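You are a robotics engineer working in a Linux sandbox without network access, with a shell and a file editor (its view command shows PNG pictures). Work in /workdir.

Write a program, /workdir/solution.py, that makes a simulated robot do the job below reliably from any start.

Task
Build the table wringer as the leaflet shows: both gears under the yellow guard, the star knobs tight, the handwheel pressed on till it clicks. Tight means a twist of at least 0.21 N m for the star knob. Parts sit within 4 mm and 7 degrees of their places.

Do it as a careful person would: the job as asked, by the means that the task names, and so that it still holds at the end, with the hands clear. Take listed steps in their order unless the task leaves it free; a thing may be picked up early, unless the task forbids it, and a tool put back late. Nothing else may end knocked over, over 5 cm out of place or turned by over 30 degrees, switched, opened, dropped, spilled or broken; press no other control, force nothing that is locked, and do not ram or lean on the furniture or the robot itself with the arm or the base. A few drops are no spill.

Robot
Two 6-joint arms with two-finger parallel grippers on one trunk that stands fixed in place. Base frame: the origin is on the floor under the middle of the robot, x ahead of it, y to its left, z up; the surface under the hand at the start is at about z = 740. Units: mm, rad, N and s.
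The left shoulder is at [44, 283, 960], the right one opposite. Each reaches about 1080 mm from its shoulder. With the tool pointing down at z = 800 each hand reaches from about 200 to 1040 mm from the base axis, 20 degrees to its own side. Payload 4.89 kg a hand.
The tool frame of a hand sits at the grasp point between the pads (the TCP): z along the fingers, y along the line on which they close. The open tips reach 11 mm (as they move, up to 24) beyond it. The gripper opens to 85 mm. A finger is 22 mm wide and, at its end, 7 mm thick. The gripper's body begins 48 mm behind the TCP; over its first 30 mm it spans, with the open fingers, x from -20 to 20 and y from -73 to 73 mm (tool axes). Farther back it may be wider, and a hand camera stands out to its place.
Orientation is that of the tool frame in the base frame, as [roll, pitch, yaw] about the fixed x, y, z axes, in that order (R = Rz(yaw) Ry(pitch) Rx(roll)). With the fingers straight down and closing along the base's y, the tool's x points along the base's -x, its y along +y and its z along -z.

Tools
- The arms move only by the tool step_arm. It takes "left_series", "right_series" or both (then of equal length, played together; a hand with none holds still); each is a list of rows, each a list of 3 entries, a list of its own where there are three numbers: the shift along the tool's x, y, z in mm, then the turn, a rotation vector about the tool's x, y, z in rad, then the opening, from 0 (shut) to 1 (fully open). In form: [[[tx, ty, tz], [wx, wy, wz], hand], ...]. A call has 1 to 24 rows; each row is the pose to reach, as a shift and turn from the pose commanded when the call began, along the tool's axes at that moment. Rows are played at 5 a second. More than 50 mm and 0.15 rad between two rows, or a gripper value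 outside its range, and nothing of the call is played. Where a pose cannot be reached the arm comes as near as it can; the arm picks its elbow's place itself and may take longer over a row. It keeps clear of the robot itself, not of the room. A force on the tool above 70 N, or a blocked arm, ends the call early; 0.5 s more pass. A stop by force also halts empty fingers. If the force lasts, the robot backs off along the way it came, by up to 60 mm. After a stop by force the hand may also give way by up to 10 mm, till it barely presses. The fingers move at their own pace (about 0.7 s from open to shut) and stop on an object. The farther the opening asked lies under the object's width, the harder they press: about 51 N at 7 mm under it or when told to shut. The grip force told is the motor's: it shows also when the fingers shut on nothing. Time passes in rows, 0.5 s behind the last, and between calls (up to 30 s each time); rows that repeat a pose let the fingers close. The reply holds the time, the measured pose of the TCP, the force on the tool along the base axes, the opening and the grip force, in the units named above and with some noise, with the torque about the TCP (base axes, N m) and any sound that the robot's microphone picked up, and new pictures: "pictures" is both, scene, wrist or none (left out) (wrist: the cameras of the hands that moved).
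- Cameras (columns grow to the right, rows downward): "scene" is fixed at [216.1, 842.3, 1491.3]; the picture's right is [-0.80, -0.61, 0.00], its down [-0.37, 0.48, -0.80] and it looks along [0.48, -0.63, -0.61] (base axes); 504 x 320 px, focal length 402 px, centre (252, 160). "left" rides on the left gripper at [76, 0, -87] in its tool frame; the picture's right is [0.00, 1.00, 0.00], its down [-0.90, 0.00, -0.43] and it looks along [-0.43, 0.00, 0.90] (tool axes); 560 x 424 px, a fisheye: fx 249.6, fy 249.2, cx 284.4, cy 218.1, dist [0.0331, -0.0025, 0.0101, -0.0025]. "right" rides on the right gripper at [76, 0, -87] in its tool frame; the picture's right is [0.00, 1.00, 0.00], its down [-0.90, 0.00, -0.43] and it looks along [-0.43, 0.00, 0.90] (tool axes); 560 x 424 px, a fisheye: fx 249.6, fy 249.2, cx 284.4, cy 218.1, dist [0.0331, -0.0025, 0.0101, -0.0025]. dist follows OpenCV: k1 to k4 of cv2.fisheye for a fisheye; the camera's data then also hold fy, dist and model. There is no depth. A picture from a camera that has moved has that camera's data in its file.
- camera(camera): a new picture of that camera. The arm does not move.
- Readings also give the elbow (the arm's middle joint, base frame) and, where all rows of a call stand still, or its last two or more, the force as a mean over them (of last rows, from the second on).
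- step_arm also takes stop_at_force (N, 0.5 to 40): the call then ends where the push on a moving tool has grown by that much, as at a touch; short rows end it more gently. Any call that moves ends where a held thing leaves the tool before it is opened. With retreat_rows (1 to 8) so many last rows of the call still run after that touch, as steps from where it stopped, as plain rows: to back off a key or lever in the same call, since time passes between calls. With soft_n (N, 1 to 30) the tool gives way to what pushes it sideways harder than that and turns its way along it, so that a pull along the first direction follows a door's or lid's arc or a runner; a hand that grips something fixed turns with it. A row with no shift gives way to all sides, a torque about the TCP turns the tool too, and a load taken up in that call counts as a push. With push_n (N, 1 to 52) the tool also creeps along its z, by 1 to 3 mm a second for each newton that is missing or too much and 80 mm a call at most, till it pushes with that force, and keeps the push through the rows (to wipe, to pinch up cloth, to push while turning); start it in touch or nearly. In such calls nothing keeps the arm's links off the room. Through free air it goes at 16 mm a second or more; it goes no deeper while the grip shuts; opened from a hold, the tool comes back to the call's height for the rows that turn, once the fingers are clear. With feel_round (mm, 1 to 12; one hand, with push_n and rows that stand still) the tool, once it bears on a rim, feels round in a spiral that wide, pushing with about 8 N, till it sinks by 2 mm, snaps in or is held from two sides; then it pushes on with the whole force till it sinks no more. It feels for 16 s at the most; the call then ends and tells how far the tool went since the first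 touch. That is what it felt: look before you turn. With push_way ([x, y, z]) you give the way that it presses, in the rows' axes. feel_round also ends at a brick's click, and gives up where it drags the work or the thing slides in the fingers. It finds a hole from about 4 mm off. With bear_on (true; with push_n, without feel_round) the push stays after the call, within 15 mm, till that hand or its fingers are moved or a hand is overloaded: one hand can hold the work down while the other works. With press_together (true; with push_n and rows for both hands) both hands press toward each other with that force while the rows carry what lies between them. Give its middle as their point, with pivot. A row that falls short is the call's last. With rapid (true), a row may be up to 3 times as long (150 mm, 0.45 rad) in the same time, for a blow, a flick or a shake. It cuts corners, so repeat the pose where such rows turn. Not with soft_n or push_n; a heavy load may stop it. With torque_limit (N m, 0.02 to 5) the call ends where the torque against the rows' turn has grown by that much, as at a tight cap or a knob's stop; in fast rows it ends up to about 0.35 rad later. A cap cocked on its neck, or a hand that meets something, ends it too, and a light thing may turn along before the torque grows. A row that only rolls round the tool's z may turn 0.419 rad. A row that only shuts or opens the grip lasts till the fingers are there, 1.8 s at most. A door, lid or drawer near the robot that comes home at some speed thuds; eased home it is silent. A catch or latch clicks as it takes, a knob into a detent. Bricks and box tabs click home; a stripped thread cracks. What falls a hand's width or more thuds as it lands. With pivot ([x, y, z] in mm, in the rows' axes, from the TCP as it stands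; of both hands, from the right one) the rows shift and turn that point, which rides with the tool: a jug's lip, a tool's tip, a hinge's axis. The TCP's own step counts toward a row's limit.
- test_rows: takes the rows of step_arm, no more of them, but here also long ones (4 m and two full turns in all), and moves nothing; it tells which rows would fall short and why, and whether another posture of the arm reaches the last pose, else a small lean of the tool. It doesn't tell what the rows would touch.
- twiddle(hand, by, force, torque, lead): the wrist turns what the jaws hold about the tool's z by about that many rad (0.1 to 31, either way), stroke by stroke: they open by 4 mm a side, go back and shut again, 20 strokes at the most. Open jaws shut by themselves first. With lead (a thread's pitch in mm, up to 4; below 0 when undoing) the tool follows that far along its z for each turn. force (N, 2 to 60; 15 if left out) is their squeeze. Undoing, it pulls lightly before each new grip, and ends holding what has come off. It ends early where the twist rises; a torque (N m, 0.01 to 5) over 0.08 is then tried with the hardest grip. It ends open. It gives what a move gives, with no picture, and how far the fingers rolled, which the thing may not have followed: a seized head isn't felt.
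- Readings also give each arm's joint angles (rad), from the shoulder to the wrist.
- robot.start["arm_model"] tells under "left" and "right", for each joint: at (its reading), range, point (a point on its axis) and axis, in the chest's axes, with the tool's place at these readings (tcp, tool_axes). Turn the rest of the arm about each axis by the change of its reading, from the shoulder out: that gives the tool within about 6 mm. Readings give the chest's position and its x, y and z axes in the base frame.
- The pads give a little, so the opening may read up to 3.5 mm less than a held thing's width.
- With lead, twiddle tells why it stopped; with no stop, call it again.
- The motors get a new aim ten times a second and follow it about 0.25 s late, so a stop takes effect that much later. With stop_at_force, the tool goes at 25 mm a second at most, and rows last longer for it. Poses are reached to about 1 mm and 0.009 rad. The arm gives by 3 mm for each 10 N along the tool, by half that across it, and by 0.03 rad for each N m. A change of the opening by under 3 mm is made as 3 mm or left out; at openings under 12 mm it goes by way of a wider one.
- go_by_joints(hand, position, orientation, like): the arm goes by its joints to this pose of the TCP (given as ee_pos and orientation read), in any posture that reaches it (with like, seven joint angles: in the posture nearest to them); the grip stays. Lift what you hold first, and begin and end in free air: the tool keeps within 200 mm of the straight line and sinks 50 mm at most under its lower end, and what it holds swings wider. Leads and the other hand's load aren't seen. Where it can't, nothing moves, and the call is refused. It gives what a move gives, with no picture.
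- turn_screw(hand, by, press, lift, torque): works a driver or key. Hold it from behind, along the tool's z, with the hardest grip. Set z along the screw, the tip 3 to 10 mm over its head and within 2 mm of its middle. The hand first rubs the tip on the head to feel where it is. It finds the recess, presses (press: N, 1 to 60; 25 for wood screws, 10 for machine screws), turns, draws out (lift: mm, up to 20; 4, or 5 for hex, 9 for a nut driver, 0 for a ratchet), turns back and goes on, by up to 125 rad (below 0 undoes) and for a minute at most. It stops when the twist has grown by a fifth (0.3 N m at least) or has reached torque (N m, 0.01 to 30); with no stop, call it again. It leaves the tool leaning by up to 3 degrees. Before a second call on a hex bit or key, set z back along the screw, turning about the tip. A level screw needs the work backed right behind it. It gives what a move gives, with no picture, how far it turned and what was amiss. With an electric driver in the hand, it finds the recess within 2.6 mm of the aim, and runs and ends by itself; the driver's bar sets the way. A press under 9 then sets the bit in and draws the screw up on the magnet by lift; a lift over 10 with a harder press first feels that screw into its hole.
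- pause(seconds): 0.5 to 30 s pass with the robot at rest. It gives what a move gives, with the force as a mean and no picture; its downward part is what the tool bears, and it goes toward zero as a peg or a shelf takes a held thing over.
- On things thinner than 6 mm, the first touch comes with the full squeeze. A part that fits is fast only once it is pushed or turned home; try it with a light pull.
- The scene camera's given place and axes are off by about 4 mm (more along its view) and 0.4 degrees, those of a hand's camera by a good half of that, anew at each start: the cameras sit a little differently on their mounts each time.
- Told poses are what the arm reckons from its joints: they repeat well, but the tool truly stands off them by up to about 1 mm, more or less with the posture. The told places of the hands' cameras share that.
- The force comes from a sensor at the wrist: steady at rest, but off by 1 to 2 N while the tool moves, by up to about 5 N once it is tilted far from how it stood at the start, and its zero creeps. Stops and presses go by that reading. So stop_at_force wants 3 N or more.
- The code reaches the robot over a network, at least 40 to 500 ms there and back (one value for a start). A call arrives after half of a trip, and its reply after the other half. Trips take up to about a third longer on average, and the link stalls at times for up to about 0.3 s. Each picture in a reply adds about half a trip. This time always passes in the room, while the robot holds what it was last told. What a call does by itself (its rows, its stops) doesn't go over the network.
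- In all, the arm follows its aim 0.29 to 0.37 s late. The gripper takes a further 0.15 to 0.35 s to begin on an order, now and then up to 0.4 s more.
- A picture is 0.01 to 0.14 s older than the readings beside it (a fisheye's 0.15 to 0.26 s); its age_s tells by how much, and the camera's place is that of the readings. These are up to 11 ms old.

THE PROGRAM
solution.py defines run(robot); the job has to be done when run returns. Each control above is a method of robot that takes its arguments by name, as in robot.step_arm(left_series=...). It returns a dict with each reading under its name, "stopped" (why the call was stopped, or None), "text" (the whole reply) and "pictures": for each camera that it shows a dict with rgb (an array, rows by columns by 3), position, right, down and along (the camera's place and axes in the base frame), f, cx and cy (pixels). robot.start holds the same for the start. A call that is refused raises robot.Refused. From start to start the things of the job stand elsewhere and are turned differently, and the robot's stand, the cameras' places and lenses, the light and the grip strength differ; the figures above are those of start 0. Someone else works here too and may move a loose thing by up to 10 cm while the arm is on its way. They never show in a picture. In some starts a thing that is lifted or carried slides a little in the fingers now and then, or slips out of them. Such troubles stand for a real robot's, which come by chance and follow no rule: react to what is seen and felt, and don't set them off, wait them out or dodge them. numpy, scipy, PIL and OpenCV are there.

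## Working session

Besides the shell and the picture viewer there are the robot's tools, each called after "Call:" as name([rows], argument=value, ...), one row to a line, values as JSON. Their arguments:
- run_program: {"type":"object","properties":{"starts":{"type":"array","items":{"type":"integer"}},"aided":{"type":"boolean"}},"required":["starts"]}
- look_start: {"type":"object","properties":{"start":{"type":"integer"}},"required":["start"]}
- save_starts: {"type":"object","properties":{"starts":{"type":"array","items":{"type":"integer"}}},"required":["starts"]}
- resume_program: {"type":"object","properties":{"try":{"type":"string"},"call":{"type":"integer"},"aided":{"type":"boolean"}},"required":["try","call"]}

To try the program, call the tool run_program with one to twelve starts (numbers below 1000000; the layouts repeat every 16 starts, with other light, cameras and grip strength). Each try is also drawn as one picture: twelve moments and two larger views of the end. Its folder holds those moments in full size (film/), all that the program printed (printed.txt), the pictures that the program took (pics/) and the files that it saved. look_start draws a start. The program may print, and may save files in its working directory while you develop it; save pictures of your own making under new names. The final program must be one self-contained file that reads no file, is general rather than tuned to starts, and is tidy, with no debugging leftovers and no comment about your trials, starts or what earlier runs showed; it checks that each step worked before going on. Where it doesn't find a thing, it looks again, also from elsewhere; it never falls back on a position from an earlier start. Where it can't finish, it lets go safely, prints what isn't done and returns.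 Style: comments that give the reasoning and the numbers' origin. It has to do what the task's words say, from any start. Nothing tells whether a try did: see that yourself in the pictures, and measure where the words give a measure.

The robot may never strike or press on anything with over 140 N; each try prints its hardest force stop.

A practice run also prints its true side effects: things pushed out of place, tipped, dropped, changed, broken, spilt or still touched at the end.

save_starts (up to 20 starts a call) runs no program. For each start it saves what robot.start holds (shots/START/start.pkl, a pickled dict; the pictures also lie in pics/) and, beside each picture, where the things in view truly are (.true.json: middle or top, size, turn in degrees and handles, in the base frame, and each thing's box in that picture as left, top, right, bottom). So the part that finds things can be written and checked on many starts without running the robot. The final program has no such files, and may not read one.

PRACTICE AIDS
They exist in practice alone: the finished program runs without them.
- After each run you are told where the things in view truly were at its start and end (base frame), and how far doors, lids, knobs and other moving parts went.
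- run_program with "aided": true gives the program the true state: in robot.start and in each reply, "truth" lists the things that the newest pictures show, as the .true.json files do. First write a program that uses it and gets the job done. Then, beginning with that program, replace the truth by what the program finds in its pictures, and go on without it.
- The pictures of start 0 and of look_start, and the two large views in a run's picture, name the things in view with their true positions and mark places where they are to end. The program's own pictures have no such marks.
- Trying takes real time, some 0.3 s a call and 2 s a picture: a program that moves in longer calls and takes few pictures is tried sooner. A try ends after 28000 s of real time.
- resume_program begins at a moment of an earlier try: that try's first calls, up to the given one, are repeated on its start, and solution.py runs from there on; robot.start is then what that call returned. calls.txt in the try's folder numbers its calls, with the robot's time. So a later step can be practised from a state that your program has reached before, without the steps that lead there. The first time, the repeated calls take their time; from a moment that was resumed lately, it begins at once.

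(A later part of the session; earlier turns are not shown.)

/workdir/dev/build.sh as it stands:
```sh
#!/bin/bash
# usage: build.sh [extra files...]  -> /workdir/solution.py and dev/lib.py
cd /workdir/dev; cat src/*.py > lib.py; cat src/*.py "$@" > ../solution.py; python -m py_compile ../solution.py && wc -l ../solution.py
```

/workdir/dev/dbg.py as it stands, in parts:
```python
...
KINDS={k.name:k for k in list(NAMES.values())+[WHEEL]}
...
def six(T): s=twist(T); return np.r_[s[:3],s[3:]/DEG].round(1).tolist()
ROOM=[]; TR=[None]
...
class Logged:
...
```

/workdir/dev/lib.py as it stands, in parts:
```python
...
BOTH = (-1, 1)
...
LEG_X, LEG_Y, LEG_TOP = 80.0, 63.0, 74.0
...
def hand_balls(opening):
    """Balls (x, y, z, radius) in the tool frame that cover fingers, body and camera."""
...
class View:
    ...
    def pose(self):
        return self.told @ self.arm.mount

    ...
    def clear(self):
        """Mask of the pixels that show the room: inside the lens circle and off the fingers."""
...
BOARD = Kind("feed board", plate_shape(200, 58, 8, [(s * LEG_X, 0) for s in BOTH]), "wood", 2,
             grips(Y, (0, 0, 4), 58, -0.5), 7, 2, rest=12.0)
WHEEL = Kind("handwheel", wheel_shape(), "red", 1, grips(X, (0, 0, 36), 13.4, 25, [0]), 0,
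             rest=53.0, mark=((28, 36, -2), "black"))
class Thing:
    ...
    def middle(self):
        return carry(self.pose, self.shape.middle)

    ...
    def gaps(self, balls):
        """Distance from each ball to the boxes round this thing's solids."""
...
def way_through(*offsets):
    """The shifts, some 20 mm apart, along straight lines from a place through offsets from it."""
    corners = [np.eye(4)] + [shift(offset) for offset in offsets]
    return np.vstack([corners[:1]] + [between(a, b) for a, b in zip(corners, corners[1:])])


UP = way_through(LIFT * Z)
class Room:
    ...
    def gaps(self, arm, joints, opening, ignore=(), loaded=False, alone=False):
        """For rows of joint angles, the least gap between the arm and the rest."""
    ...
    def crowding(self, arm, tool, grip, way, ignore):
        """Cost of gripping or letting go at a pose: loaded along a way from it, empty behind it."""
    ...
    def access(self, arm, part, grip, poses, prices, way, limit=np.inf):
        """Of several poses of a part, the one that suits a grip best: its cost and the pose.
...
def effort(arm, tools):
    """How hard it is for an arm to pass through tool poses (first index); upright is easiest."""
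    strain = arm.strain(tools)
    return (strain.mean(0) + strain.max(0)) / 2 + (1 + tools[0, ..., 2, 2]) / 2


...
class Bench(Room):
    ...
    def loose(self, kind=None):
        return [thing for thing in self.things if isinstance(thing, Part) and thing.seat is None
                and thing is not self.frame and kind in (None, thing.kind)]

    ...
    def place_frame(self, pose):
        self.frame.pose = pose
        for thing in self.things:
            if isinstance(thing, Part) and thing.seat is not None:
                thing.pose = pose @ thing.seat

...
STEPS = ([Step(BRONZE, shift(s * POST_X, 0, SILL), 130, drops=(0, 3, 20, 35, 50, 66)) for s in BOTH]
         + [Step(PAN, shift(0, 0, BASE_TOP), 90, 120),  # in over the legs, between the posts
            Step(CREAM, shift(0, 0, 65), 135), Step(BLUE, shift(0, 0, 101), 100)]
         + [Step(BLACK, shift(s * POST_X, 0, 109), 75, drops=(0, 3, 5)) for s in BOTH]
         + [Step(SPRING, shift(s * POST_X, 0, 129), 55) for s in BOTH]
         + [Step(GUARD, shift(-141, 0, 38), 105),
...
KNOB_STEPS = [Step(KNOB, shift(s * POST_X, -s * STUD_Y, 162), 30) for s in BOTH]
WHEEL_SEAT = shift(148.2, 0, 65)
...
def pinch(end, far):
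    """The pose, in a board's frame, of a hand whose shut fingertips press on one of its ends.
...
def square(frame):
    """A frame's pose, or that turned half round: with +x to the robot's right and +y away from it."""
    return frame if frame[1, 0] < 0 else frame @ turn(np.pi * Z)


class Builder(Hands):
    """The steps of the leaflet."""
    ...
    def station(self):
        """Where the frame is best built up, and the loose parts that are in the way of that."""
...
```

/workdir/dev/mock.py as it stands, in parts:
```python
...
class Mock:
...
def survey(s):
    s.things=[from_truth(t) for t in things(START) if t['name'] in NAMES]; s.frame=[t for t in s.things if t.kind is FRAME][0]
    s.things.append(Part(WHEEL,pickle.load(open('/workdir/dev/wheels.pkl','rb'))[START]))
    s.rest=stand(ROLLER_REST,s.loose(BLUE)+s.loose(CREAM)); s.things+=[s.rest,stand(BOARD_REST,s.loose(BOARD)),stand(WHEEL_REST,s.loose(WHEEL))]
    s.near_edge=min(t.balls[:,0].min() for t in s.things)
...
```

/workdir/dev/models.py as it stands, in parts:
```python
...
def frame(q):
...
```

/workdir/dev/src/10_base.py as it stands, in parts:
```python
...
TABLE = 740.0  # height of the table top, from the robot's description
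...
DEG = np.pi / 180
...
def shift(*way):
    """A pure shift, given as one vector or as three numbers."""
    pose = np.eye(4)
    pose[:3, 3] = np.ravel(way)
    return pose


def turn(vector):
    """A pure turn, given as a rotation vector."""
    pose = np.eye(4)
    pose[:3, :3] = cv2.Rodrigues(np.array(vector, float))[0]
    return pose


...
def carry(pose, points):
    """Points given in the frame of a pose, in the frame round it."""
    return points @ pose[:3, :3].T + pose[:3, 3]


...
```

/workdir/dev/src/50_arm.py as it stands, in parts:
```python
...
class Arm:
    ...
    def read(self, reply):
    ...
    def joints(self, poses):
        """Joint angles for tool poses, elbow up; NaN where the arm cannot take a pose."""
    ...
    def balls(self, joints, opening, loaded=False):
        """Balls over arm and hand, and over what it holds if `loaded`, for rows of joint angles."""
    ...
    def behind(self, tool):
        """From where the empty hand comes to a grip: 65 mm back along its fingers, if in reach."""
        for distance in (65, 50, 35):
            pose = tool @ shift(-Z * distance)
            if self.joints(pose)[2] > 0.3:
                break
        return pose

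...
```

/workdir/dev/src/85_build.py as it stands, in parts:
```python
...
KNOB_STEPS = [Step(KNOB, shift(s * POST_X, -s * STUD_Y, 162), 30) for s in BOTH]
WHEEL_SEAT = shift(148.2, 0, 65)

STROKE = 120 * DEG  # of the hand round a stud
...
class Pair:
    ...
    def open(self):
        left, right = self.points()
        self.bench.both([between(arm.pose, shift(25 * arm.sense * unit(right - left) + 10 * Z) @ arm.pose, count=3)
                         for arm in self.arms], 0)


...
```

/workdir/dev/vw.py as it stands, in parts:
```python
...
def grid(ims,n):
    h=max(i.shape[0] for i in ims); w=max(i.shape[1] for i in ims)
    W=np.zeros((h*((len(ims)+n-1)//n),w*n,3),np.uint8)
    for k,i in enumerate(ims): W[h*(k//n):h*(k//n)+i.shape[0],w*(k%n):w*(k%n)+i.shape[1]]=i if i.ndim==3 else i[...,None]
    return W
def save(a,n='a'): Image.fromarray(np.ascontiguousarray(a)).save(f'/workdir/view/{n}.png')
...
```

```bash
cd /workdir/dev; cat mock.py; cat vw.py
```

```text
# kinematic stand-in for the robot with perfect sight: tests the planning only
import sys,pickle,os; sys.path.insert(0,'/workdir')
import solution as S, numpy as np
from solution import *
from scipy.spatial.transform import Rotation
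from lay import things
WH={}
class Mock:
    Refused=ZeroDivisionError
    def __init__(s,start): s.start=pickle.load(open(f'/workdir/shots/{start}/start.pkl','rb')); s.start['truth']=[]; s.t=0
    def step_arm(s,**k):
        o=dict(stopped=None,text='')
        for a in S.ROOM[0].arms:
            rows=k.get(a.side+'_series'); P=a.pose
            if rows:
                assert len(rows)<=24; last=a.pose; n=len(rows)
                for r in rows:
                    P=a.pose@untwist(np.r_[r[0],r[1]]); d=twist(inv(last)@P); last=P
                    m=3 if k.get("rapid") else 1; assert norm(d[:3])<=50*m and norm(d[3:])<=.15*m,d
                    if np.isnan(a.joints(P)).any(): log('UNREACHABLE',a.side,six(P))
                    elif 'press_together' in k or sys._getframe(3).f_code.co_name=='both':
                        g=S.ROOM[0].gaps(a,a.joints(P)[None],a.asked,S.ROOM[0].loose(BOARD)+[S.ROOM[0].frame]*(not S.ROOM[0].done>2),alone=True)[0]
                        if g<4: log('GAP',a.side,round(g,1),six(P))
            op=a.asked
            fr=sys._getframe(1)
            while fr:
                if fr.f_code.co_name in('take','_take') and 'grip' in fr.f_locals: a.width=fr.f_locals['grip'].width
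                if fr.f_code.co_name=='bring_frame' and 'holds' in fr.f_locals: a.width=13
                if fr.f_code.co_name=='touch' and k.get('stop_at_force'): o['stopped']='touch'
                if fr.f_code.co_name=='press_wheel' and k.get('push_n',0)>25: o['heard']='snap'
                fr=fr.f_back
            if op<getattr(a,'width',0): op=a.width
            o.update({a.side+'_ee_pos':P[:3,3].round(1).tolist(),a.side+'_orientation':Rotation.from_matrix(P[:3,:3]).as_euler('xyz').tolist(),a.side+'_contact_force':[0,0,0],a.side+'_moment':[0,0,0],a.side+'_opening':op,a.side+'_gripper_force':50})
        s.t+=.2*n+1; o['t']=round(s.t,1)
        return o
class V: call=0
Arm.look=lambda a:V()
S.fit=lambda shape,pose,*a,**k:(pose,.8)
Pair.pressing=lambda s:True
def tighten(s,arm,axis):
    for a in np.linspace(0,STROKE,7):
        if np.isnan(arm.joints(about(axis,turn(-a*Z))@arm.pose)).any(): log('UNREACHABLE stroke')
Builder.tighten=tighten
def survey(s):
    s.things=[from_truth(t) for t in things(START) if t['name'] in NAMES]; s.frame=[t for t in s.things if t.kind is FRAME][0]
    s.things.append(Part(WHEEL,pickle.load(open('/workdir/dev/wheels.pkl','rb'))[START]))
    s.rest=stand(ROLLER_REST,s.loose(BLUE)+s.loose(CREAM)); s.things+=[s.rest,stand(BOARD_REST,s.loose(BOARD)),stand(WHEEL_REST,s.loose(WHEEL))]
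    s.near_edge=min(t.balls[:,0].min() for t in s.things)
Builder.survey=survey
def attempt(s,job):
    try: job(); return True
    except Trouble as t: print('   TROUBLE',t); return False
Builder.attempt=attempt
if __name__=='__main__':
    import time
    for START in map(int,sys.argv[1:]):
        os.makedirs(f'/tmp/m{START}',exist_ok=True); os.chdir(f'/tmp/m{START}'); S.ROOM.clear(); S.TR[0]=None; t0=time.time(); S.run(Mock(START))
        L=open('trace.txt').read().splitlines(); import re
        print(START,*[l for l in L if 'STATION' in l],f'{time.time()-t0:.0f}s t={S.ROOM[0].robot.t}')
        print('    ',' '.join(f"{m[1].replace('star ','').replace('feed ','')[:4]}:{m[2][0]}{m[3]}/{m[4]}"+(f"d{float(m[0].split('to [')[1].split(',')[2])-776:.0f}" if 'bronze' in m[1] else '') for m in (re.search(r'MOVE (.*) (left|right) cost (\S+) .* leans \d+ (\d+).*',l) for l in L) if m))
        for l in [l for l in L if l.startswith(('UNREACH','GAP'))][:4]: print('    ',l)
        sys.stdout.flush()
# offline access to logged views of a run:  V=views('012_start13'); draw(V[i],[(shape,pose)])
import sys,pickle,glob,json; sys.path.insert(0,'/workdir')
from solution import *
from PIL import Image
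class FakeArm: pass
def views(run):
    L=pickle.load(open(f'/workdir/runs/{run}/views.pkl','rb'))
    fs=[f for f in sorted(glob.glob(f'/workdir/runs/{run}/pics/*.png'),key=lambda f:int(f.split('/')[-1].split('_')[0])) if 'scene' not in f][-len(L):]
    out=[]
    for l,f in zip(L,fs):
        j=json.load(open(f[:-3]+'json')); j['rgb']=np.array(Image.open(f).convert('RGB'))
        a=FakeArm(); a.pose=l['tool']; a.opening=l['opening']; a.mount=l['mount']; a.side=l['side']
        v=View(j,a); v.log=l; v.call=l['call']; v.file=f; out.append(v)
    return out
def draw(v,items=(),z=2,rot=True,g=.8):
    a=cv2.resize((255*(v.rgb/255.)**g).astype(np.uint8),None,fx=z,fy=z,interpolation=cv2.INTER_CUBIC)
    for sh,P in items:
        s=sh.outline(carry(inv(P),v.eye)); px=(v.pixels(carry(P,sh.points[s]))+.5)*z-.5
        for p in px.round().astype(int):
            if 0<=p[0]<a.shape[1] and 0<=p[1]<a.shape[0]: a[p[1],p[0]]=(255,0,255)
    return a[::-1,::-1] if rot else a
def grid(ims,n):
    h=max(i.shape[0] for i in ims); w=max(i.shape[1] for i in ims)
    W=np.zeros((h*((len(ims)+n-1)//n),w*n,3),np.uint8)
    for k,i in enumerate(ims): W[h*(k//n):h*(k//n)+i.shape[0],w*(k%n):w*(k%n)+i.shape[1]]=i if i.ndim==3 else i[...,None]
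    return W
def save(a,n='a'): Image.fromarray(np.ascontiguousarray(a)).save(f'/workdir/view/{n}.png')
if __name__=='__main__':
    V=views(sys.argv[1]); cs=[int(c) for c in sys.argv[2].split(',')] if len(sys.argv)>2 else [v.call for v in V]
    print([v.call for v in V]); z=float(sys.argv[3]) if len(sys.argv)>3 else 1
    ims=[]
    for v in V:
        if v.call in cs:
            a=draw(v,[(KINDS[n].shape,P) for n,P in v.log['things']] if len(sys.argv)>4 else [],z).copy(); cv2.putText(a,str(v.call),(5,20),0,.7,(255,255,0),2); ims.append(a)
    save(grid(ims,int(3.4/z)))
```

```bash
cd /workdir/dev; ./build.sh dbg.py; cat > t22.py <<'E'
import mock,sys,os
from mock import *
mock.START=int(sys.argv[1]); os.makedirs('/tmp/m',exist_ok=True); os.chdir('/tmp/m')
b=Builder(Logged(Mock(mock.START))); S.ROOM.append(b); b.survey()
goal,_=b.station(); b.place_frame(goal)
# put everything in its seat
for st in STEPS+KNOB_STEPS:
    p=b.loose(st.kind)[0]; p.seat=st.seat
for s in BOTH:
    p=b.loose(BOARD)[0]; p.seat=shift(0,s*LEG_Y,LEG_TOP)
b.place_frame(goal)
w=b.loose(WHEEL)[0]; out=b.frame.pose[:3,0]
print(six(goal),six(w.pose))
for arm in b.arms:
  for gi,grip in enumerate(WHEEL.holds):
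    print(arm.side,gi,'take',b.access(arm,w,grip,w.pose@w.kind.copies,0,UP)[0])
    for ang in range(-90,91,15):
        P=b.frame.pose@WHEEL_SEAT@turn(ang*DEG*X); tool=P@grip.pose; way=way_through(45*out)
        e=effort(arm,(way@tool)[:,None])[0]
        if e<np.inf:
            J=arm.joints(way@tool); B=arm.balls(J,grip.opening)
            gs=[(round(t.gaps(B).min(),1),getattr(getattr(t,'kind',None),'name','stand')) for t in b.things if t is not w]
            print('   ',ang,round(e,2),sorted(gs)[:3],'table',round((B[...,2]-B[...,3]).min()-TABLE,1),b.crowding(arm,tool,grip,way,[w]))
E
python t22.py 13
```

```text
1880 ../solution.py
[851.8, -39.0, 740.0, 0.0, 0.0, -87.0] [700.0, -266.6, 793.0, -0.0, -0.0, -91.0]
left 0 take inf
    45 0.52 [(np.float64(1.8), 'frame'), (np.float64(4.1), 'blue roller'), (np.float64(10.6), 'cream roller')] table 77.8 inf
    60 0.5 [(np.float64(1.8), 'frame'), (np.float64(9.1), 'blue roller'), (np.float64(10.4), 'cream roller')] table 51.1 inf
left 1 take inf
    45 0.97 [(np.float64(1.8), 'frame'), (np.float64(4.1), 'blue roller'), (np.float64(10.6), 'cream roller')] table 77.8 inf
    60 1.04 [(np.float64(1.8), 'frame'), (np.float64(9.1), 'blue roller'), (np.float64(10.4), 'cream roller')] table 68.7 inf
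right 0 take 5.012031509022576e-08
    0 0.0 [(np.float64(-7.5), 'spring'), (np.float64(-7.5), 'top bar'), (np.float64(-6.1), 'star knob')] table 90.4 inf
    15 0.02 [(np.float64(-7.5), 'frame'), (np.float64(-7.5), 'star knob'), (np.float64(-7.5), 'top bar')] table 88.1 inf
    30 0.07 [(np.float64(-5.4), 'frame'), (np.float64(0.4), 'black block'), (np.float64(1.6), 'blue roller')] table 83.8 inf
    45 0.15 [(np.float64(1.8), 'frame'), (np.float64(4.1), 'blue roller'), (np.float64(10.6), 'cream roller')] table 77.8 inf
    60 0.25 [(np.float64(1.8), 'frame'), (np.float64(9.1), 'blue roller'), (np.float64(10.4), 'cream roller')] table 51.1 inf
    75 0.37 [(np.float64(-17.3), 'stand'), (np.float64(-2.6), 'feed board'), (np.float64(1.8), 'frame')] table -23.3 inf
    90 0.5 [(np.float64(-13.0), 'stand'), (np.float64(-1.5), 'feed board'), (np.float64(2.3), 'frame')] table -103.0 inf
right 1 take inf
```

```bash
cd /workdir; ls runs; grep -l snap runs/*/printed.txt; cat dev/e10.py | head -70
```

```text
002_start5
003_start0
004_start13
005_start13
006_start13
007_start13
008_start13
009_start13
010_start13
011_start13
012_start13
013_start13
014_start13
015_start13
016_start13
017_start13
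018_start13
019_start13
020_start13
021_start13
022_start13
023_start16
023_start17
023_start18
023_start19
023_start20
023_start21
023_start22
023_start23
024_start24
024_start25
024_start26
024_start27
024_start28
024_start29
024_start30
024_start31
runs/018_start13/printed.txt
def run(robot):
    robot=Logged(robot); room=Room(robot); ROOM.append(room); T={}
    def note():
        for t in robot.truth: T[(t['name'],tuple(t['centre']))]=t
    note()
    for arm in room.arms:
        for x,y in((830,480),(790,170)):
            room.travel(arm,shift(x,-arm.sense*y,1030)@DOWN); arm.look(); note()
        park(room,arm)
    F=[from_truth(t) for t in T.values() if 'frame' in t['name']][0]; room.things=[F]
    for arm in room.arms: calibrate(room,arm,F); note(); park(room,arm)
    pickle.dump(list(T.values()),open('truth.pkl','wb'))
```

```bash
cd /workdir; cut -c1-260 runs/018_start13/printed.txt | head -70; cut -c1-260 runs/017_start13/printed.txt | tail -40
```

```text
 look 399 handwheel moved [0.0, 0.1, 0.0, 0.0, 0.0, 0.2] 0.95
 grip True off [-0.24  1.22  0.54] [ 3.62  2.   -0.73] open 14.0 36.6 f [-0.2  0.3  0.6]
 lifted f [-0.2 -0.2 -0.6] 14.0 [0.03, -0.01, 0.0]
 sight 405 frame [1.2, 0.0, -0.8, -0.0, 0.0, 0.2] 0.59 hand [0.0, -0.2, 0.1, -0.1, -0.0, 0.0] 0.86
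 sight 407 frame [-0.5, 0.8, 0.0, -0.0, -0.0, 0.1] 0.53 hand [0.1, 0.1, 0.1, 0.0, -0.0, 0.1] 0.89
[20.58 -0.42 -0.4 ]
touch [13.16 -0.52  0.48]
touch p [823.1, -202.7, 836.6] o [-3.14, 0.878, -3.081] f [-0.5, 0.3, 1.5] m [-0.12, 0.07, -0.02] op 14.0 37.4 stop stopped in row 5 (right hand): the force on the tool changed by as much as was asked; the commanded pose now lies on the row's line, as far alon
   truth red handwheel [861.0, -214.0, 806.0] [174.76  -1.04  66.41] 90 2.0 [742.0, 870.0]
   truth wheel stand [697.0, -267.0, 752.0] [ 218.07 -167.8    12.22] 0 -91.0 [740.0, 764.0]
push10 [ 1.03 -0.53 -0.79]
push p [822.7, -190.7, 835.7] o [3.142, 0.868, -3.079] f [0.3, -4.1, -1.2] m [-0.07, -0.01, 0.02] op 14.0 37.1 stop None {'t': 836.5}
   truth red handwheel [860.0, -202.0, 805.0] [162.72  -1.34  65.42] 90 2.0 [741.0, 869.0]
   truth red handwheel [861.0, -203.0, 803.0] [163.77  -0.39  63.42] 94 7.0 [737.0, 868.0]
[862.4, -220.2, 809.1, -89.0, -94.3, -49.2] [-0.17  1.06  1.04  1.75  0.6   1.16] [[-0.03  1.   -0.05]
 [ 0.53  0.06  0.85]
 [ 0.85 -0.   -0.53]]
   truth red handwheel [861.0, -203.0, 803.0] [163.77  -0.39  63.42] 94 7.0 [737.0, 868.0]
[checkpoint 417 t 849.0 ]
touch [1.36 0.42 0.8 ]
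touch p [862.9, -221.5, 809.9] o [3.138, -1.012, 1.635] f [1.8, 0.5, 0.1] m [-0.15, 0.13, 0.1] op 0.0 36.6 stop stopped in row 5 (right hand): the force on the tool changed by as much as was asked; the commanded pose now lies on the row's line, as far along as
   truth red handwheel [861.0, -202.0, 804.0] [162.78  -0.34  64.42] 90 3.0 [740.0, 868.0]
push 12 [0.37 0.67 0.9 ]
push p [863.1, -220.5, 810.0] o [3.137, -1.009, 1.635] f [1.8, -12.3, 0.8] m [-0.17, 0.14, 0.12] op 0.0 36.9 stop None {'t': 855.6}
   truth wringer frame [851.0, -24.0, 827.0] [-15.49   0.04  87.51] 0 -87.0 [740.0, 915.0]
   truth red handwheel [861.0, -201.0, 804.0] [161.78  -0.28  64.42] 90 3.0 [740.0, 868.0]
push 17 [0.27 0.58 1.2 ]
push p [863.0, -220.4, 810.3] o [3.138, -1.005, 1.632] f [2.0, -15.9, -0.4] m [-0.19, 0.09, 0.03] op 0.0 37.1 stop None {'t': 857.9}
   truth wringer frame [851.0, -24.0, 827.0] [-15.49   0.04  87.51] 0 -87.0 [740.0, 915.0]
   truth red handwheel [861.0, -201.0, 804.0] [161.78  -0.28  64.42] 90 3.0 [741.0, 868.0]
push 22 [0.16 0.39 1.2 ]
push p [862.8, -220.3, 810.3] o [3.138, -1.005, 1.632] f [3.0, -21.7, -0.4] m [-0.2, 0.11, 0.07] op 0.0 37.1 stop None {'t': 860.2}
   truth wringer frame [851.0, -24.0, 827.0] [-15.49   0.04  87.51] 0 -87.0 [740.0, 915.0]
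   truth red handwheel [861.0, -201.0, 804.0] [161.78  -0.28  64.42] 90 3.0 [740.0, 868.0]
push 27 [-0.83  0.64  1.2 ]
push p [863.0, -219.3, 810.3] o [3.138, -1.004, 1.63] f [2.0, -28.7, 0.0] m [-0.24, 0.16, 0.15] op 0.0 36.8 stop None {'t': 862.5, 'heard': 'snap'}
   truth wringer frame [851.0, -24.0, 827.0] [-15.49   0.04  87.51] 0 -87.0 [740.0, 915.0]
   truth red handwheel [861.0, -200.0, 804.0] [160.78  -0.22  64.42] 90 3.0 [740.0, 868.0]
push 32 [-0.92  0.75  1.4 ]
push p [863.1, -219.2, 810.5] o [3.138, -1.002, 1.63] f [2.8, -30.8, -0.1] m [-0.26, 0.14, 0.14] op 0.0 37.3 stop None {'t': 864.7}
   truth wringer frame [851.0, -24.0, 827.0] [-15.49   0.04  87.51] 0 -87.0 [740.0, 915.0]
   truth red handwheel [861.0, -200.0, 804.0] [160.78  -0.22  64.42] 90 3.0 [741.0, 868.0]
push 38 [-1.02  0.75  1.7 ]
push p [863.1, -219.1, 810.8] o [3.136, -1.0, 1.628] f [4.3, -38.8, -0.1] m [-0.31, 0.14, 0.09] op 0.0 36.9 stop None {'t': 867.0}
   truth wringer frame [851.0, -24.0, 827.0] [-15.49   0.04  87.51] 0 -87.0 [740.0, 915.0]
   truth red handwheel [861.0, -200.0, 804.0] [160.78  -0.22  64.42] 90 3.0 [741.0, 868.0]
push 45 [-18.18   0.35   1.5 ]
push p [861.7, -202.0, 810.6] o [3.138, -1.005, 1.632] f [1.2, -26.0, 0.3] m [-0.29, 0.09, 0.13] op 0.0 36.8 stop None {'t': 869.2}
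   truth wringer frame [850.0, -7.0, 827.0] [-32.52   0.04  87.52] 0 -87.0 [740.0, 915.0]
   truth red handwheel [859.0, -183.0, 804.0] [143.69  -1.23  64.43] 90 3.0 [741.0, 868.0]
   truth wringer frame [850.0, -7.0, 827.0] [-32.52   0.04  87.52] 0 -87.0 [740.0, 915.0]
   truth red handwheel [859.0, -183.0, 804.0] [143.69  -1.23  64.43] 90 3.0 [741.0, 868.0]
[checkpoint 436 t 871.9 ]
 look 405 handwheel moved [0.3, 0.0, 0.0, 0.0, 0.0, 0.4] 0.97
 grip True off [0.27 1.02 0.46] [ 0.62 -5.   -3.1 ] open 14.0 37.1 f [-1.3  0.7  0.9]
 lifted f [-0.3  0.5 -0.7] 14.0 [-0.06, -0.05, 0.01]
[820.9, -188.8, 837.3, -3.5, 130.0, 1.6]
 sight 411 frame [0.5, -0.3, -0.6, 0.0, 0.0, 0.2] 0.55 hand [-0.3, -0.7, 0.4, -0.4, -0.0, -0.2] 0.9
 sight 413 frame [0.0, 0.3, 0.1, 0.0, 0.0, 0.0] 0.53 hand [0.2, 0.2, 0.5, 0.1, -0.1, 0.1] 0.91
[20.79 -0.54 -0.25]
[checkpoint 414 t 839.6 ]
touch [13.21 -0.43  0.13]
touch p [822.8, -203.0, 836.1] o [-3.136, 0.883, -3.073] f [0.0, 0.3, 1.1] m [-0.12, 0.01, -0.04] op 14.0 37.3 stop stopped in row 4 (right hand): the force on the tool changed by as much as was asked; the commanded pose now lies on the row's line, as far alon
   truth red handwheel [861.0, -214.0, 806.0] [174.87  -0.06  66.2 ] 89 2.0 [742.0, 870.0]
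   truth wheel stand [697.0, -267.0, 752.0] [ 218.35 -166.79   12.07] 0 -91.0 [740.0, 764.0]
feel [ 2.59  0.73 -1.06]
feel p [823.1, -189.4, 834.7] o [-3.077, 0.887, -3.075] f [-0.4, -6.2, 0.8] m [-0.1, 0.05, -0.01] op 14.0 37.6 stop stopped in row 2 (right hand): it sank and bears again, or is held from two sides; the commanded pose is now the measured one {'t': 858.7, 'the 
   truth red handwheel [861.0, -203.0, 805.0] [163.89   0.58  65.2 ] 87 -2.0 [741.0, 870.0]
   truth wheel stand [697.0, -267.0, 752.0] [ 218.35 -166.79   12.07] 0 -91.0 [740.0, 764.0]
[checkpoint 418 t 858.7 ]
push 1 [ 2.59  0.77 -1.14] [-1.5 -8.3  1.1] [-0.11, 0.08, -0.02] 14.0 {'stopped': None, 't': 860.2}
push 2 [ 1.3   1.01 -1.26] [-1.1 -7.6  1.1] [-0.1, 0.1, 0.0] 14.0 {'stopped': None, 't': 861.3}
push 3 [ 0.08  0.78 -1.06] [-1.1 -8.5  0.7] [-0.14, 0.05, 0.01] 14.0 {'stopped': None, 't': 862.4}
push 4 [ 0.02  0.72 -1.12] [ -1.6 -10.2   0.7] [-0.17, 0.02, -0.01] 14.0 {'stopped': None, 't': 863.4}
push 5 [ 0.02  0.72 -1.12] [ -1.3 -11.8   0.8] [-0.24, 0.03, -0.09] 14.0 {'stopped': None, 't': 864.5}
push 6 [ 0.02  0.79 -1.04] [ -1.4 -11.8   0.9] [-0.24, 0.04, -0.09] 14.0 {'stopped': None, 't': 865.5}
push 7 [ 0.07  0.85 -0.97] [ -0.9 -14.    0.9] [-0.29, 0.05, -0.14] 14.0 {'stopped': None, 't': 866.6}
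push 8 [ 0.    0.79 -0.92] [ -0.3 -16.    1. ] [-0.38, 0.07, -0.25] 14.0 {'stopped': None, 't': 867.7}
push 9 [-0.49  0.86 -1.09] [ -2.8 -19.3   1.5] [-0.4, 0.13, -0.28] 14.0 {'stopped': None, 't': 868.7}
push 10 [-0.49  0.79 -1.16] [ -3.2 -19.9   1.1] [-0.43, 0.12, -0.31] 14.0 {'stopped': None, 't': 869.8}
push 11 [-0.6   0.7  -1.16] [ -2.8 -22.2   1.1] [-0.44, 0.13, -0.33] 14.0 {'stopped': None, 't': 870.9}
   truth wringer frame [851.0, -24.0, 827.0] [-15.38   0.86  87.23] 0 -87.0 [740.0, 915.0]
   truth red handwheel [860.0, -201.0, 806.0] [161.84  -0.31  66.2 ] 86 -5.0 [740.0, 871.0]
   truth wheel stand [697.0, -267.0, 752.0] [ 218.35 -166.79   12.07] 0 -91.0 [740.0, 764.0]
ipper_force: 37.5
right_joint angles: [0.185, 0.869, 0.0, 1.67, 3.412, 1.751, 0.077]
right_elbow: [378.0, -352.9, 1234.1]
right joints allow a turn about the tool's z of: [2.967, -3.142]
chest position: [-0.0, -0.5, 960.0]
chest axes: [[1.0, 0.0, 0.0001], [0.0, 1.0, 0.0005], [-0.0001, -0.0005, 1.0]]
   truth wringer frame [851.0, -24.0, 827.0] [-15.38   0.86  87.23] 0 -87.0 [740.0, 915.0]
   truth red handwheel [861.0, -205.0, 800.0] [165.89   0.47  60.2 ] 101 16.0 [733.0, 867.0]
[checkpoint 434 t 876.0 ]
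```

```bash
cd /workdir/dev; python - <<'E'
import re
p='src/85_build.py'; s=open(p).read()
s=s.replace("WHEEL_SEAT = shift(148.2, 0, 65)\n","WHEEL_SEAT = shift(149.5, 0, 65)  # against its catch; the click takes it 1.5 mm farther\n")
open(p,'w').write(s)
E
./build.sh dbg.py; (OMP_NUM_THREADS=1 python mock.py 13 0 1 2 3 4 5 6 > /tmp/ma.txt 2>&1 &  OMP_NUM_THREADS=1 python mock.py 7 8 9 10 11 12 14 15 > /tmp/mb.txt 2>&1; wait); cat /tmp/ma.txt /tmp/mb.txt | grep -v Done
```

```text
1880 ../solution.py
   TROUBLE no free way for the right arm
Not done: pressing the handwheel on call 230
jobs done 18 of 19
13  STATION [851.8, -39.0, 740.0, 0.0, 0.0, -87.0] -> [851.8, -39.0, 740.0, 0.0, 0.0, -87.0] clear [] 22s t=467.2
     bron:l4.0/10d66 bron:l9.6/42d-36 bron:l4.5/30d66 drip:l2.9/10 crea:l0.2/15 blue:r0.1/15 blac:r1.2/20 blac:r1.2/20 spri:l1.6/10 spri:r1.6/0 guar:l1.2/20 top :l1.0/20 knob:l1.9/10 knob:r2.3/20 boar:r4.5/20 boar:r3.2/20 hand:r1.6/50
   TROUBLE no grip brings a feed board to its place
Not done: far feed board call 159
jobs done 15 of 19
0  STATION [873.4, 24.2, 740.0, -0.0, -0.0, -100.0] -> [820.0, 50.0, 740.0, 0.0, 0.0, -90.0] clear [] 16s t=310.2
     bron:l4.0/50d20 bron:l4.0/20d66 drip:l1.9/10 crea:l0.3/0 blue:l0.1/0 blac:l1.2/10 blac:r1.2/10 spri:l1.6/10 spri:l2.0/10 guar:l1.0/30 top :l0.9/10 knob:l1.8/0 knob:l2.0/10
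   TROUBLE no grip brings a drip pan to its place
Not done: drip pan call 31
jobs done 4 of 19
1  STATION [948.6, 72.1, 740.0, 0.0, 0.0, -84.0] -> [920.0, 25.0, 740.0, 0.0, 0.0, -90.0] clear [] 6s t=67.8
     bron:l4.0/50d20 bron:l4.0/50d20
   TROUBLE no grip brings a feed board to its place
Not done: far feed board call 167
jobs done 15 of 19
2  STATION [861.3, -60.1, 740.0, 0.0, 0.0, 85.0] -> [861.3, -60.1, 740.0, 0.0, 0.0, 85.0] clear [] 15s t=358.0
     bron:l4.6/40d66 bron:l4.3/10d66 drip:l3.4/20 crea:r0.3/15 blue:r0.5/15 blac:r1.2/20 blac:r1.6/20 spri:r1.6/0 spri:l1.6/10 guar:r1.6/30 top :l1.4/30 knob:r2.9/30 knob:l2.5/20
   TROUBLE no grip brings a feed board to its place
Not done: far feed board call 172
jobs done 15 of 19
3  STATION [918.6, -8.3, 740.0, -0.0, -0.0, -107.0] -> [850.0, 0.0, 740.0, 0.0, 0.0, -90.0] clear [] 17s t=345.6
     bron:r4.0/50d20 bron:r4.2/0d66 drip:l3.8/20 drip:l2.0/10 crea:l0.1/15 blue:l0.4/15 blac:r1.7/30 blac:r1.6/10 spri:l1.6/10 spri:l2.4/20 guar:l1.1/10 top :l0.9/20 knob:l1.9/10 knob:l3.4/30
   TROUBLE no grip brings a feed board to its place
Not done: far feed board call 163
jobs done 15 of 19
4  STATION [892.7, 16.2, 740.0, -0.0, -0.0, -99.0] -> [860.0, 50.0, 740.0, 0.0, 0.0, -90.0] clear [] 15s t=320.6
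     bron:l4.0/10d66 bron:l4.1/20d66 drip:l2.7/10 crea:l0.1/15 blue:l0.1/15 blac:r1.9/40 blac:r1.2/20 spri:l1.6/10 spri:r2.0/20 guar:l1.0/10 top :l0.9/20 knob:l1.9/0 knob:l2.6/20
   TROUBLE no grip brings a drip pan to its place
Not done: drip pan call 64
jobs done 4 of 19
5  STATION [986.7, -80.8, 740.0, -0.0, -0.0, -99.0] -> [890.0, -125.0, 740.0, 0.0, 0.0, -90.0] clear ['black block', 'bronze block'] 11s t=126.4
     blac:r0.4/10 bron:l2.0/20d-36 bron:l4.0/50d20 bron:l5.1/20d-36 bron:r4.0/50d20
   TROUBLE no grip brings a feed board to its place
Not done: far feed board call 161
jobs done 15 of 19
6  STATION [931.4, -8.6, 740.0, 0.0, 0.0, -77.0] -> [870.0, 50.0, 740.0, 0.0, 0.0, -90.0] clear [] 13s t=320.2
     bron:l4.0/10d66 bron:l4.3/20d66 drip:l2.0/10 crea:l0.1/15 blue:l0.1/15 blac:r2.0/40 blac:r1.2/20 spri:l1.6/10 spri:l3.6/20 guar:l1.0/10 top :l0.9/20 knob:l1.9/10 knob:l2.9/20
   TROUBLE no free way for the left arm
Not done: black block call 81
jobs done 8 of 19
7  STATION [867.8, -40.0, 740.0, 0.0, 0.0, 87.0] -> [867.8, -40.0, 740.0, 0.0, 0.0, 87.0] clear [] 9s t=189.8
     bron:l4.0/50d20 bron:l4.0/10d66 drip:l2.8/20 crea:r0.2/15 blue:r1.3/15 blac:r1.2/20 blac:l1.4/10
   TROUBLE no grip brings a drip pan to its place
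Not done: drip pan call 44
jobs done 4 of 19
8  STATION [961.3, -139.9, 740.0, 0.0, 0.0, -85.0] -> [910.0, -75.0, 740.0, 0.0, 0.0, -90.0] clear [] 8s t=96.2
     bron:l4.1/20d66 bron:l5.5/20d-36 bron:r4.0/50d20
/workdir/solution.py:1843: RuntimeWarning: invalid value encountered in arccos
  if m: T=m.goal@inv(m.part.pose@turn(m.grip.skew*Z))@m.part.pose@m.tool; log(f" MOVE {m.part.kind.name} {m.arm.side} cost {m.cost:.1f} from {six(m.part.pose)} to {six(m.goal)} leans {np.degrees(np.arccos(-(m.part.pose@m.tool)[2,2])):.0f} {np.degrees(np.arccos(-T[2,2])):.0f} skew {m.grip.skew/DEG:.0f}")
   TROUBLE no free way for the right arm
Not done: pressing the handwheel on call 240
jobs done 18 of 19
9  STATION [854.0, -122.0, 740.0, -0.0, -0.0, -94.0] -> [854.0, -122.0, 740.0, -0.0, -0.0, -94.0] clear [] 24s t=488.0
     bron:l4.0/50d20 bron:l5.1/20d-36 bron:r4.0/20d66 drip:l4.3/20 drip:r2.1/10 blue:r0.1/0 blac:r1.2/20 blac:r1.2/10 spri:l1.7/10 spri:r2.6/30 guar:l0.8/20 top :l1.8/40 knob:r2.6/20 knob:r1.8/0 boar:r4.2/10 boar:r2.8/20 hand:r1.6/50
     GAP right 1.9 [781.1, -260.2, 836.6, 5.8, 164.8, 68.3]
     GAP right 0.6 [780.6, -268.5, 839.9, 5.8, 164.8, 68.3]
   TROUBLE no free way for the right arm
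Not done: pressing the handwheel on call 237
jobs done 18 of 19
10  STATION [882.1, -91.7, 740.0, 0.0, 0.0, -78.0] -> [830.0, -25.0, 740.0, 0.0, 0.0, -90.0] clear [] 20s t=478.8
     bron:l4.0/10d66 bron:l4.7/30d66 drip:l2.0/10 crea:l0.1/15 blue:r0.3/0 blac:r1.2/20 blac:r1.7/30 spri:l1.6/10 spri:r2.0/20 guar:l0.8/10 guar:l0.6/20 top :l0.8/20 knob:l1.8/0 knob:l3.3/30 boar:r5.4/10 boar:r3.0/10 hand:r1.6/50
     GAP right 3.6 [723.3, -122.7, 768.2, -15.7, 154.5, 73.1]
     GAP right 3.7 [723.3, -122.7, 768.2, -15.7, 154.5, 73.1]
     GAP right 3.7 [723.3, -122.7, 768.2, -15.7, 154.5, 73.1]
     GAP right 3.7 [723.3, -122.7, 768.2, -15.7, 154.5, 73.1]
   TROUBLE no free way for the left arm
Not done: far feed board call 197
   TROUBLE no free way for the left arm
jobs done 15 of 19
11  STATION [903.4, 67.4, 740.0, -0.0, -0.0, -104.0] -> [870.0, 50.0, 740.0, 0.0, 0.0, -90.0] clear [] 17s t=390.8
     bron:l4.0/50d20 bron:l4.0/50d20 drip:l2.0/10 crea:l0.3/15 blue:l0.4/15 blac:l1.3/20 blac:r1.2/20 spri:l1.6/10 spri:l2.1/20 guar:l2.1/30 guar:l1.0/10 top :l0.9/20 knob:l1.9/10 knob:l2.9/20 boar:r4.6/20
   TROUBLE no free way for the right arm
Not done: pressing the handwheel on call 249
jobs done 18 of 19
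12  STATION [890.8, -124.9, 740.0, 0.0, 0.0, -83.0] -> [860.0, -150.0, 740.0, 0.0, 0.0, -90.0] clear [] 24s t=498.0
     bron:l4.0/20d66 bron:l5.2/20d-36 bron:r4.6/30d66 drip:l5.1/10 drip:r3.1/20 blue:r0.1/0 blac:l1.2/20 blac:r1.2/10 spri:r1.8/10 spri:r2.0/20 guar:l2.7/50 top :l1.9/40 knob:r2.4/20 knob:r2.3/20 boar:r4.1/10 boar:r2.9/10 hand:r1.6/50
   TROUBLE no grip brings a handwheel to its place
Not done: handwheel call 216
jobs done 17 of 19
14  STATION [865.9, -50.1, 740.0, 0.0, 0.0, 98.0] -> [865.9, -50.1, 740.0, 0.0, 0.0, 98.0] clear [] 19s t=450.2
     bron:r4.1/20d66 bron:l4.0/10d66 drip:l2.4/20 crea:r0.2/15 blue:r0.4/15 blac:r1.2/20 blac:r2.1/10 spri:r1.8/0 spri:l1.6/10 guar:r2.4/40 top :l1.1/30 knob:r1.9/10 knob:l2.0/10 boar:r4.2/10 boar:r2.8/10
   TROUBLE no free way for the left arm
Not done: far feed board call 205
   TROUBLE no free way for the left arm
jobs done 15 of 19
15  STATION [847.7, -3.0, 740.0, -0.0, -0.0, -91.0] -> [847.7, -3.0, 740.0, -0.0, -0.0, -91.0] clear [] 19s t=407.0
     bron:l4.5/20d66 bron:l9.2/42d-36 bron:r4.1/20d66 drip:l2.0/10 crea:l0.1/15 blue:r0.1/15 blac:l1.2/20 blac:r1.2/20 spri:l1.6/10 spri:l2.3/20 guar:l1.9/20 guar:l1.1/10 top :l0.9/20 knob:l1.9/10 knob:l3.3/30 boar:r4.5/20
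```

```bash
cd /workdir/dev; cat > ex.py <<'E'
# helpers to look into the mock's last checkpoint of a layout
import mock,sys,os,glob
from mock import *
def load(n,path=None):
    mock.START=n; path=path or sorted(glob.glob(f'/tmp/m{n}/state*.pkl'),key=os.path.getmtime)[-1]
    os.makedirs('/tmp/m',exist_ok=True); os.chdir('/tmp/m'); S.ROOM.clear()
    robot=Logged(Mock(n))
    class U(pickle.Unpickler):
        def persistent_load(s,i): return robot if i=='robot' else getattr(S,i[1:]) if i[0]=='c' else KINDS[i[1:]] if i[0]=='k' else KINDS[i[1:]].shape
    b=U(open(path,'rb')).load(); S.ROOM.append(b); return b
def nm(t): return getattr(getattr(t,'kind',None),'name','stand')
def why(b,arm,tools,opening,ignore=(),loaded=False):
    J=arm.joints(np.reshape(tools,(-1,4,4)))
    if np.isnan(J).any(): return 'unreachable'
    B=arm.balls(J,opening,loaded); H=hand_balls(round(opening)); out=[]
    for t in b.things+['table']:
        if t in ignore or t is arm.load: continue
        g=(B[...,2]-B[...,3]-TABLE+2) if t=='table' else t.gaps(B); g=g+3*(B[...,3]<6.5); i=np.unravel_index(g.argmin(),g.shape)
        out.append((float(round(g.min(),1)),t if t=='table' else nm(t),H[i[1]].round().tolist() if i[1]<len(H) else f'link{i[1]-len(H)}'))
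    return sorted(out)[:2],'elbow %.2f'%J[:,2].min()
def plot(b,extra=()):
    im=np.full((700,1300,3),255,np.uint8); px=lambda p:np.c_[650-p[:,1],1200-p[:,0]].round().astype(np.int32)
    for t in sorted(b.things,key=lambda t:t.middle[2]):
        for p in t.shape.solids: cv2.polylines(im,[cv2.convexHull(px(carry(t.pose,p.corners)))],True,(0,0,0),1)
        cv2.putText(im,nm(t)[:6],tuple(px(t.middle[None])[0].tolist()),0,.4,(255,0,0))
    for x in range(600,1200,100): cv2.putText(im,str(x),(0,1200-x),0,.4,(0,0,255))
    for y in range(-600,601,100): cv2.putText(im,str(y),(650-y,695),0,.4,(0,0,255))
    return im
E
cat > t23.py <<'E'
from ex import *
from vw import grid,save
ims=[]
for n in (0,2,3,6):
    b=load(n); ims.append(plot(b)[50:,150:1250])
    print('layout',n,six(b.rest.pose))
    for w in b.loose(BOARD):
        print(' board',six(w.pose),[(a.side[0],round(min(b.access(a,w,g,w.pose@w.kind.copies,0,UP)[0] for g in BOARD.holds),1)) for a in b.arms])
    rest=square(b.rest.pose)
    for across in (-32,0,32):
        spot=rest@shift(0,across,13.5)
        for a in b.arms:
            h=pinch(a.sense,True); print('  ',across,a.side,why(b,a,way_through(25*(a.sense*spot[:3,0]+Z))@spot@h,0,b.loose(BOARD)), why(b,a,np.linspace(spot@h,a.behind(spot@h),4),11,b.loose(BOARD)))
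save(cv2.resize(grid(ims,2),None,fx=.75,fy=.75,interpolation=cv2.INTER_AREA))
E
python t23.py
```

```text
layout 0 [669.1, 8.0, 740.0, 0.0, 0.0, -89.0]
 board [885.0, -272.0, 752.0, 0.0, 0.0, 13.0] [('l', inf), ('r', np.float64(0.6))]
 board [906.0, -360.0, 752.0, 0.0, 0.0, 13.0] [('l', inf), ('r', np.float64(0.6))]
   -32 left ([(9.7, 'table', [5.0, 6.0, 18.0, 6.0]), (24.4, 'stand', [5.0, -6.0, 18.0, 6.0])], 'elbow 2.00') ([(5.5, 'table', [5.0, 12.0, 18.0, 6.0]), (22.2, 'stand', [5.0, -12.0, 18.0, 6.0])], 'elbow 2.00')
   -32 right ([(-12.5, 'handwheel', [-45.0, -6.0, -92.0, 13.0]), (-4.1, 'stand', [-6.0, -40.0, -44.0, 8.0])], 'elbow 1.96') ([(-12.5, 'handwheel', [-45.0, -6.0, -92.0, 13.0]), (-6.0, 'stand', [-6.0, -44.0, -46.0, 8.0])], 'elbow 1.96')
   0 left ([(9.7, 'table', [5.0, 6.0, 18.0, 6.0]), (24.4, 'stand', [5.0, -6.0, 18.0, 6.0])], 'elbow 1.90') ([(5.5, 'table', [5.0, 12.0, 18.0, 6.0]), (22.2, 'stand', [5.0, -12.0, 18.0, 6.0])], 'elbow 1.90')
   0 right ([(-14.0, 'handwheel', [0.0, 0.0, -140.0, 41.0]), (-6.8, 'stand', [6.0, -40.0, -44.0, 8.0])], 'elbow 1.86') ([(-14.0, 'handwheel', [0.0, 0.0, -140.0, 41.0]), (-7.5, 'stand', [6.0, -44.0, -46.0, 8.0])], 'elbow 1.86')
   32 left ([(9.7, 'table', [5.0, 6.0, 18.0, 6.0]), (24.4, 'frame', [-5.0, 6.0, 18.0, 6.0])], 'elbow 1.80') ([(5.5, 'table', [5.0, 12.0, 18.0, 6.0]), (22.2, 'stand', [5.0, -12.0, 18.0, 6.0])], 'elbow 1.80')
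   32 right ([(-14.0, 'handwheel', [-7.0, -28.0, -84.0, 14.0]), (-6.8, 'stand', [6.0, -40.0, -44.0, 8.0])], 'elbow 1.76') ([(-14.0, 'handwheel', [-7.0, -28.0, -84.0, 14.0]), (-7.5, 'stand', [6.0, -44.0, -46.0, 8.0])], 'elbow 1.76')
layout 2 [684.9, -7.0, 740.0, 0.0, 0.0, -85.0]
 board [892.0, -404.0, 752.0, 0.0, 0.0, -3.0] [('l', inf), ('r', np.float64(0.6))]
 board [896.0, -314.0, 752.0, 0.0, 0.0, -3.0] [('l', inf), ('r', np.float64(0.6))]
   -32 left ([(9.7, 'table', [5.0, 6.0, 18.0, 6.0]), (24.4, 'stand', [5.0, -6.0, 18.0, 6.0])], 'elbow 1.99') ([(5.5, 'table', [5.0, 12.0, 18.0, 6.0]), (22.2, 'stand', [5.0, -12.0, 18.0, 6.0])], 'elbow 1.99')
   -32 right ([(-16.7, 'handwheel', [0.0, 0.0, -140.0, 41.0]), (-6.8, 'stand', [6.0, -40.0, -44.0, 8.0])], 'elbow 1.86') ([(-16.7, 'handwheel', [0.0, 0.0, -140.0, 41.0]), (-7.5, 'stand', [6.0, -44.0, -46.0, 8.0])], 'elbow 1.86')
   0 left ([(9.7, 'table', [5.0, 6.0, 18.0, 6.0]), (24.4, 'stand', [5.0, -6.0, 18.0, 6.0])], 'elbow 1.90') ([(5.5, 'table', [5.0, 12.0, 18.0, 6.0]), (22.2, 'stand', [5.0, -12.0, 18.0, 6.0])], 'elbow 1.90')
   0 right ([(-18.9, 'handwheel', [0.0, 0.0, -140.0, 41.0]), (-6.6, 'stand', [6.0, -48.0, -54.0, 8.0])], 'elbow 1.76') ([(-18.9, 'handwheel', [0.0, 0.0, -140.0, 41.0]), (-7.5, 'stand', [6.0, -44.0, -46.0, 8.0])], 'elbow 1.76')
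   32 left ([(9.7, 'table', [5.0, 6.0, 18.0, 6.0]), (24.4, 'stand', [5.0, -6.0, 18.0, 6.0])], 'elbow 1.80') ([(5.5, 'table', [5.0, 12.0, 18.0, 6.0]), (22.2, 'stand', [5.0, -12.0, 18.0, 6.0])], 'elbow 1.80')
   32 right ([(-20.6, 'handwheel', [0.0, 0.0, -140.0, 41.0]), (-6.6, 'stand', [6.0, -48.0, -54.0, 8.0])], 'elbow 1.65') ([(-20.6, 'handwheel', [0.0, 0.0, -140.0, 41.0]), (-7.2, 'stand', [6.0, -51.0, -56.0, 8.0])], 'elbow 1.65')
layout 3 [693.9, -36.0, 740.0, -0.0, -0.0, -91.0]
 board [773.0, -365.0, 752.0, 0.0, 0.0, 27.0] [('l', inf), ('r', np.float64(0.6))]
 board [813.0, -445.0, 752.0, 0.0, 0.0, 27.0] [('l', inf), ('r', np.float64(0.7))]
   -32 left ([(9.7, 'table', [5.0, 6.0, 18.0, 6.0]), (24.4, 'stand', [5.0, -6.0, 18.0, 6.0])], 'elbow 1.86') ([(5.5, 'table', [5.0, 12.0, 18.0, 6.0]), (22.2, 'stand', [5.0, -12.0, 18.0, 6.0])], 'elbow 1.86')
   -32 right ([(-14.0, 'handwheel', [7.0, -28.0, -84.0, 14.0]), (-7.1, 'stand', [6.0, -32.0, -35.0, 8.0])], 'elbow 1.94') ([(-14.0, 'handwheel', [7.0, -28.0, -84.0, 14.0]), (-7.5, 'stand', [6.0, -44.0, -46.0, 8.0])], 'elbow 1.94')
   0 left ([(9.7, 'table', [5.0, 6.0, 18.0, 6.0]), (24.4, 'stand', [5.0, -6.0, 18.0, 6.0])], 'elbow 1.76') ([(5.5, 'table', [5.0, 12.0, 18.0, 6.0]), (22.2, 'stand', [5.0, -12.0, 18.0, 6.0])], 'elbow 1.76')
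   0 right ([(-12.8, 'handwheel', [7.0, -28.0, -84.0, 14.0]), (-7.1, 'stand', [6.0, -32.0, -35.0, 8.0])], 'elbow 1.84') ([(-12.8, 'handwheel', [7.0, -28.0, -84.0, 14.0]), (-7.5, 'stand', [6.0, -44.0, -46.0, 8.0])], 'elbow 1.84')
   32 left ([(9.7, 'table', [5.0, 6.0, 18.0, 6.0]), (24.4, 'frame', [-6.0, 48.0, -54.0, 8.0])], 'elbow 1.66') ([(5.5, 'table', [5.0, 12.0, 18.0, 6.0]), (22.0, 'frame', [-6.0, 30.0, -25.0, 8.0])], 'elbow 1.66')
   32 right ([(-20.0, 'handwheel', [80.0, -6.0, -101.0, 20.0]), (-7.1, 'stand', [6.0, -32.0, -35.0, 8.0])], 'elbow 1.74') ([(-20.0, 'handwheel', [80.0, -6.0, -101.0, 20.0]), (-7.5, 'stand', [6.0, -44.0, -46.0, 8.0])], 'elbow 1.74')
layout 6 [699.4, 22.1, 740.0, 0.0, 0.0, -79.0]
 board [908.0, -399.0, 752.0, 0.0, 0.0, -9.0] [('l', inf), ('r', np.float64(0.6))]
 board [922.0, -310.0, 752.0, 0.0, 0.0, -9.0] [('l', inf), ('r', np.float64(0.6))]
   -32 left ([(9.7, 'table', [5.0, 6.0, 18.0, 6.0]), (24.4, 'stand', [5.0, -6.0, 18.0, 6.0])], 'elbow 2.04') ([(5.5, 'table', [5.0, 12.0, 18.0, 6.0]), (22.2, 'stand', [5.0, -12.0, 18.0, 6.0])], 'elbow 2.04')
   -32 right ([(-21.6, 'handwheel', [0.0, 0.0, -140.0, 41.0]), (-3.1, 'stand', [0.0, -55.0, -63.0, 8.0])], 'elbow 1.70') ([(-21.6, 'handwheel', [0.0, 0.0, -140.0, 41.0]), (-5.7, 'stand', [6.0, -57.0, -67.0, 8.0])], 'elbow 1.70')
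   0 left ([(9.7, 'table', [5.0, 6.0, 18.0, 6.0]), (24.4, 'stand', [5.0, -6.0, 18.0, 6.0])], 'elbow 1.95') ([(5.5, 'table', [5.0, 12.0, 18.0, 6.0]), (22.2, 'stand', [5.0, -12.0, 18.0, 6.0])], 'elbow 1.95')
   0 right ([(-21.8, 'handwheel', [0.0, 0.0, -140.0, 41.0]), (-4.1, 'stand', [6.0, -55.0, -63.0, 8.0])], 'elbow 1.59') ([(-21.8, 'handwheel', [0.0, 0.0, -140.0, 41.0]), (-5.5, 'stand', [6.0, -57.0, -67.0, 8.0])], 'elbow 1.59')
   32 left ([(9.7, 'table', [5.0, 6.0, 18.0, 6.0]), (24.4, 'stand', [5.0, -6.0, 18.0, 6.0])], 'elbow 1.86') ([(5.5, 'table', [5.0, 12.0, 18.0, 6.0]), (22.2, 'stand', [5.0, -12.0, 18.0, 6.0])], 'elbow 1.86')
   32 right ([(-15.7, 'handwheel', [80.0, -6.0, -101.0, 20.0]), (9.7, 'table', [5.0, -6.0, 18.0, 6.0])], 'elbow 1.47') ([(-19.2, 'handwheel', [80.0, -6.0, -101.0, 20.0]), (5.5, 'table', [5.0, -12.0, 18.0, 6.0])], 'elbow 1.47')
```

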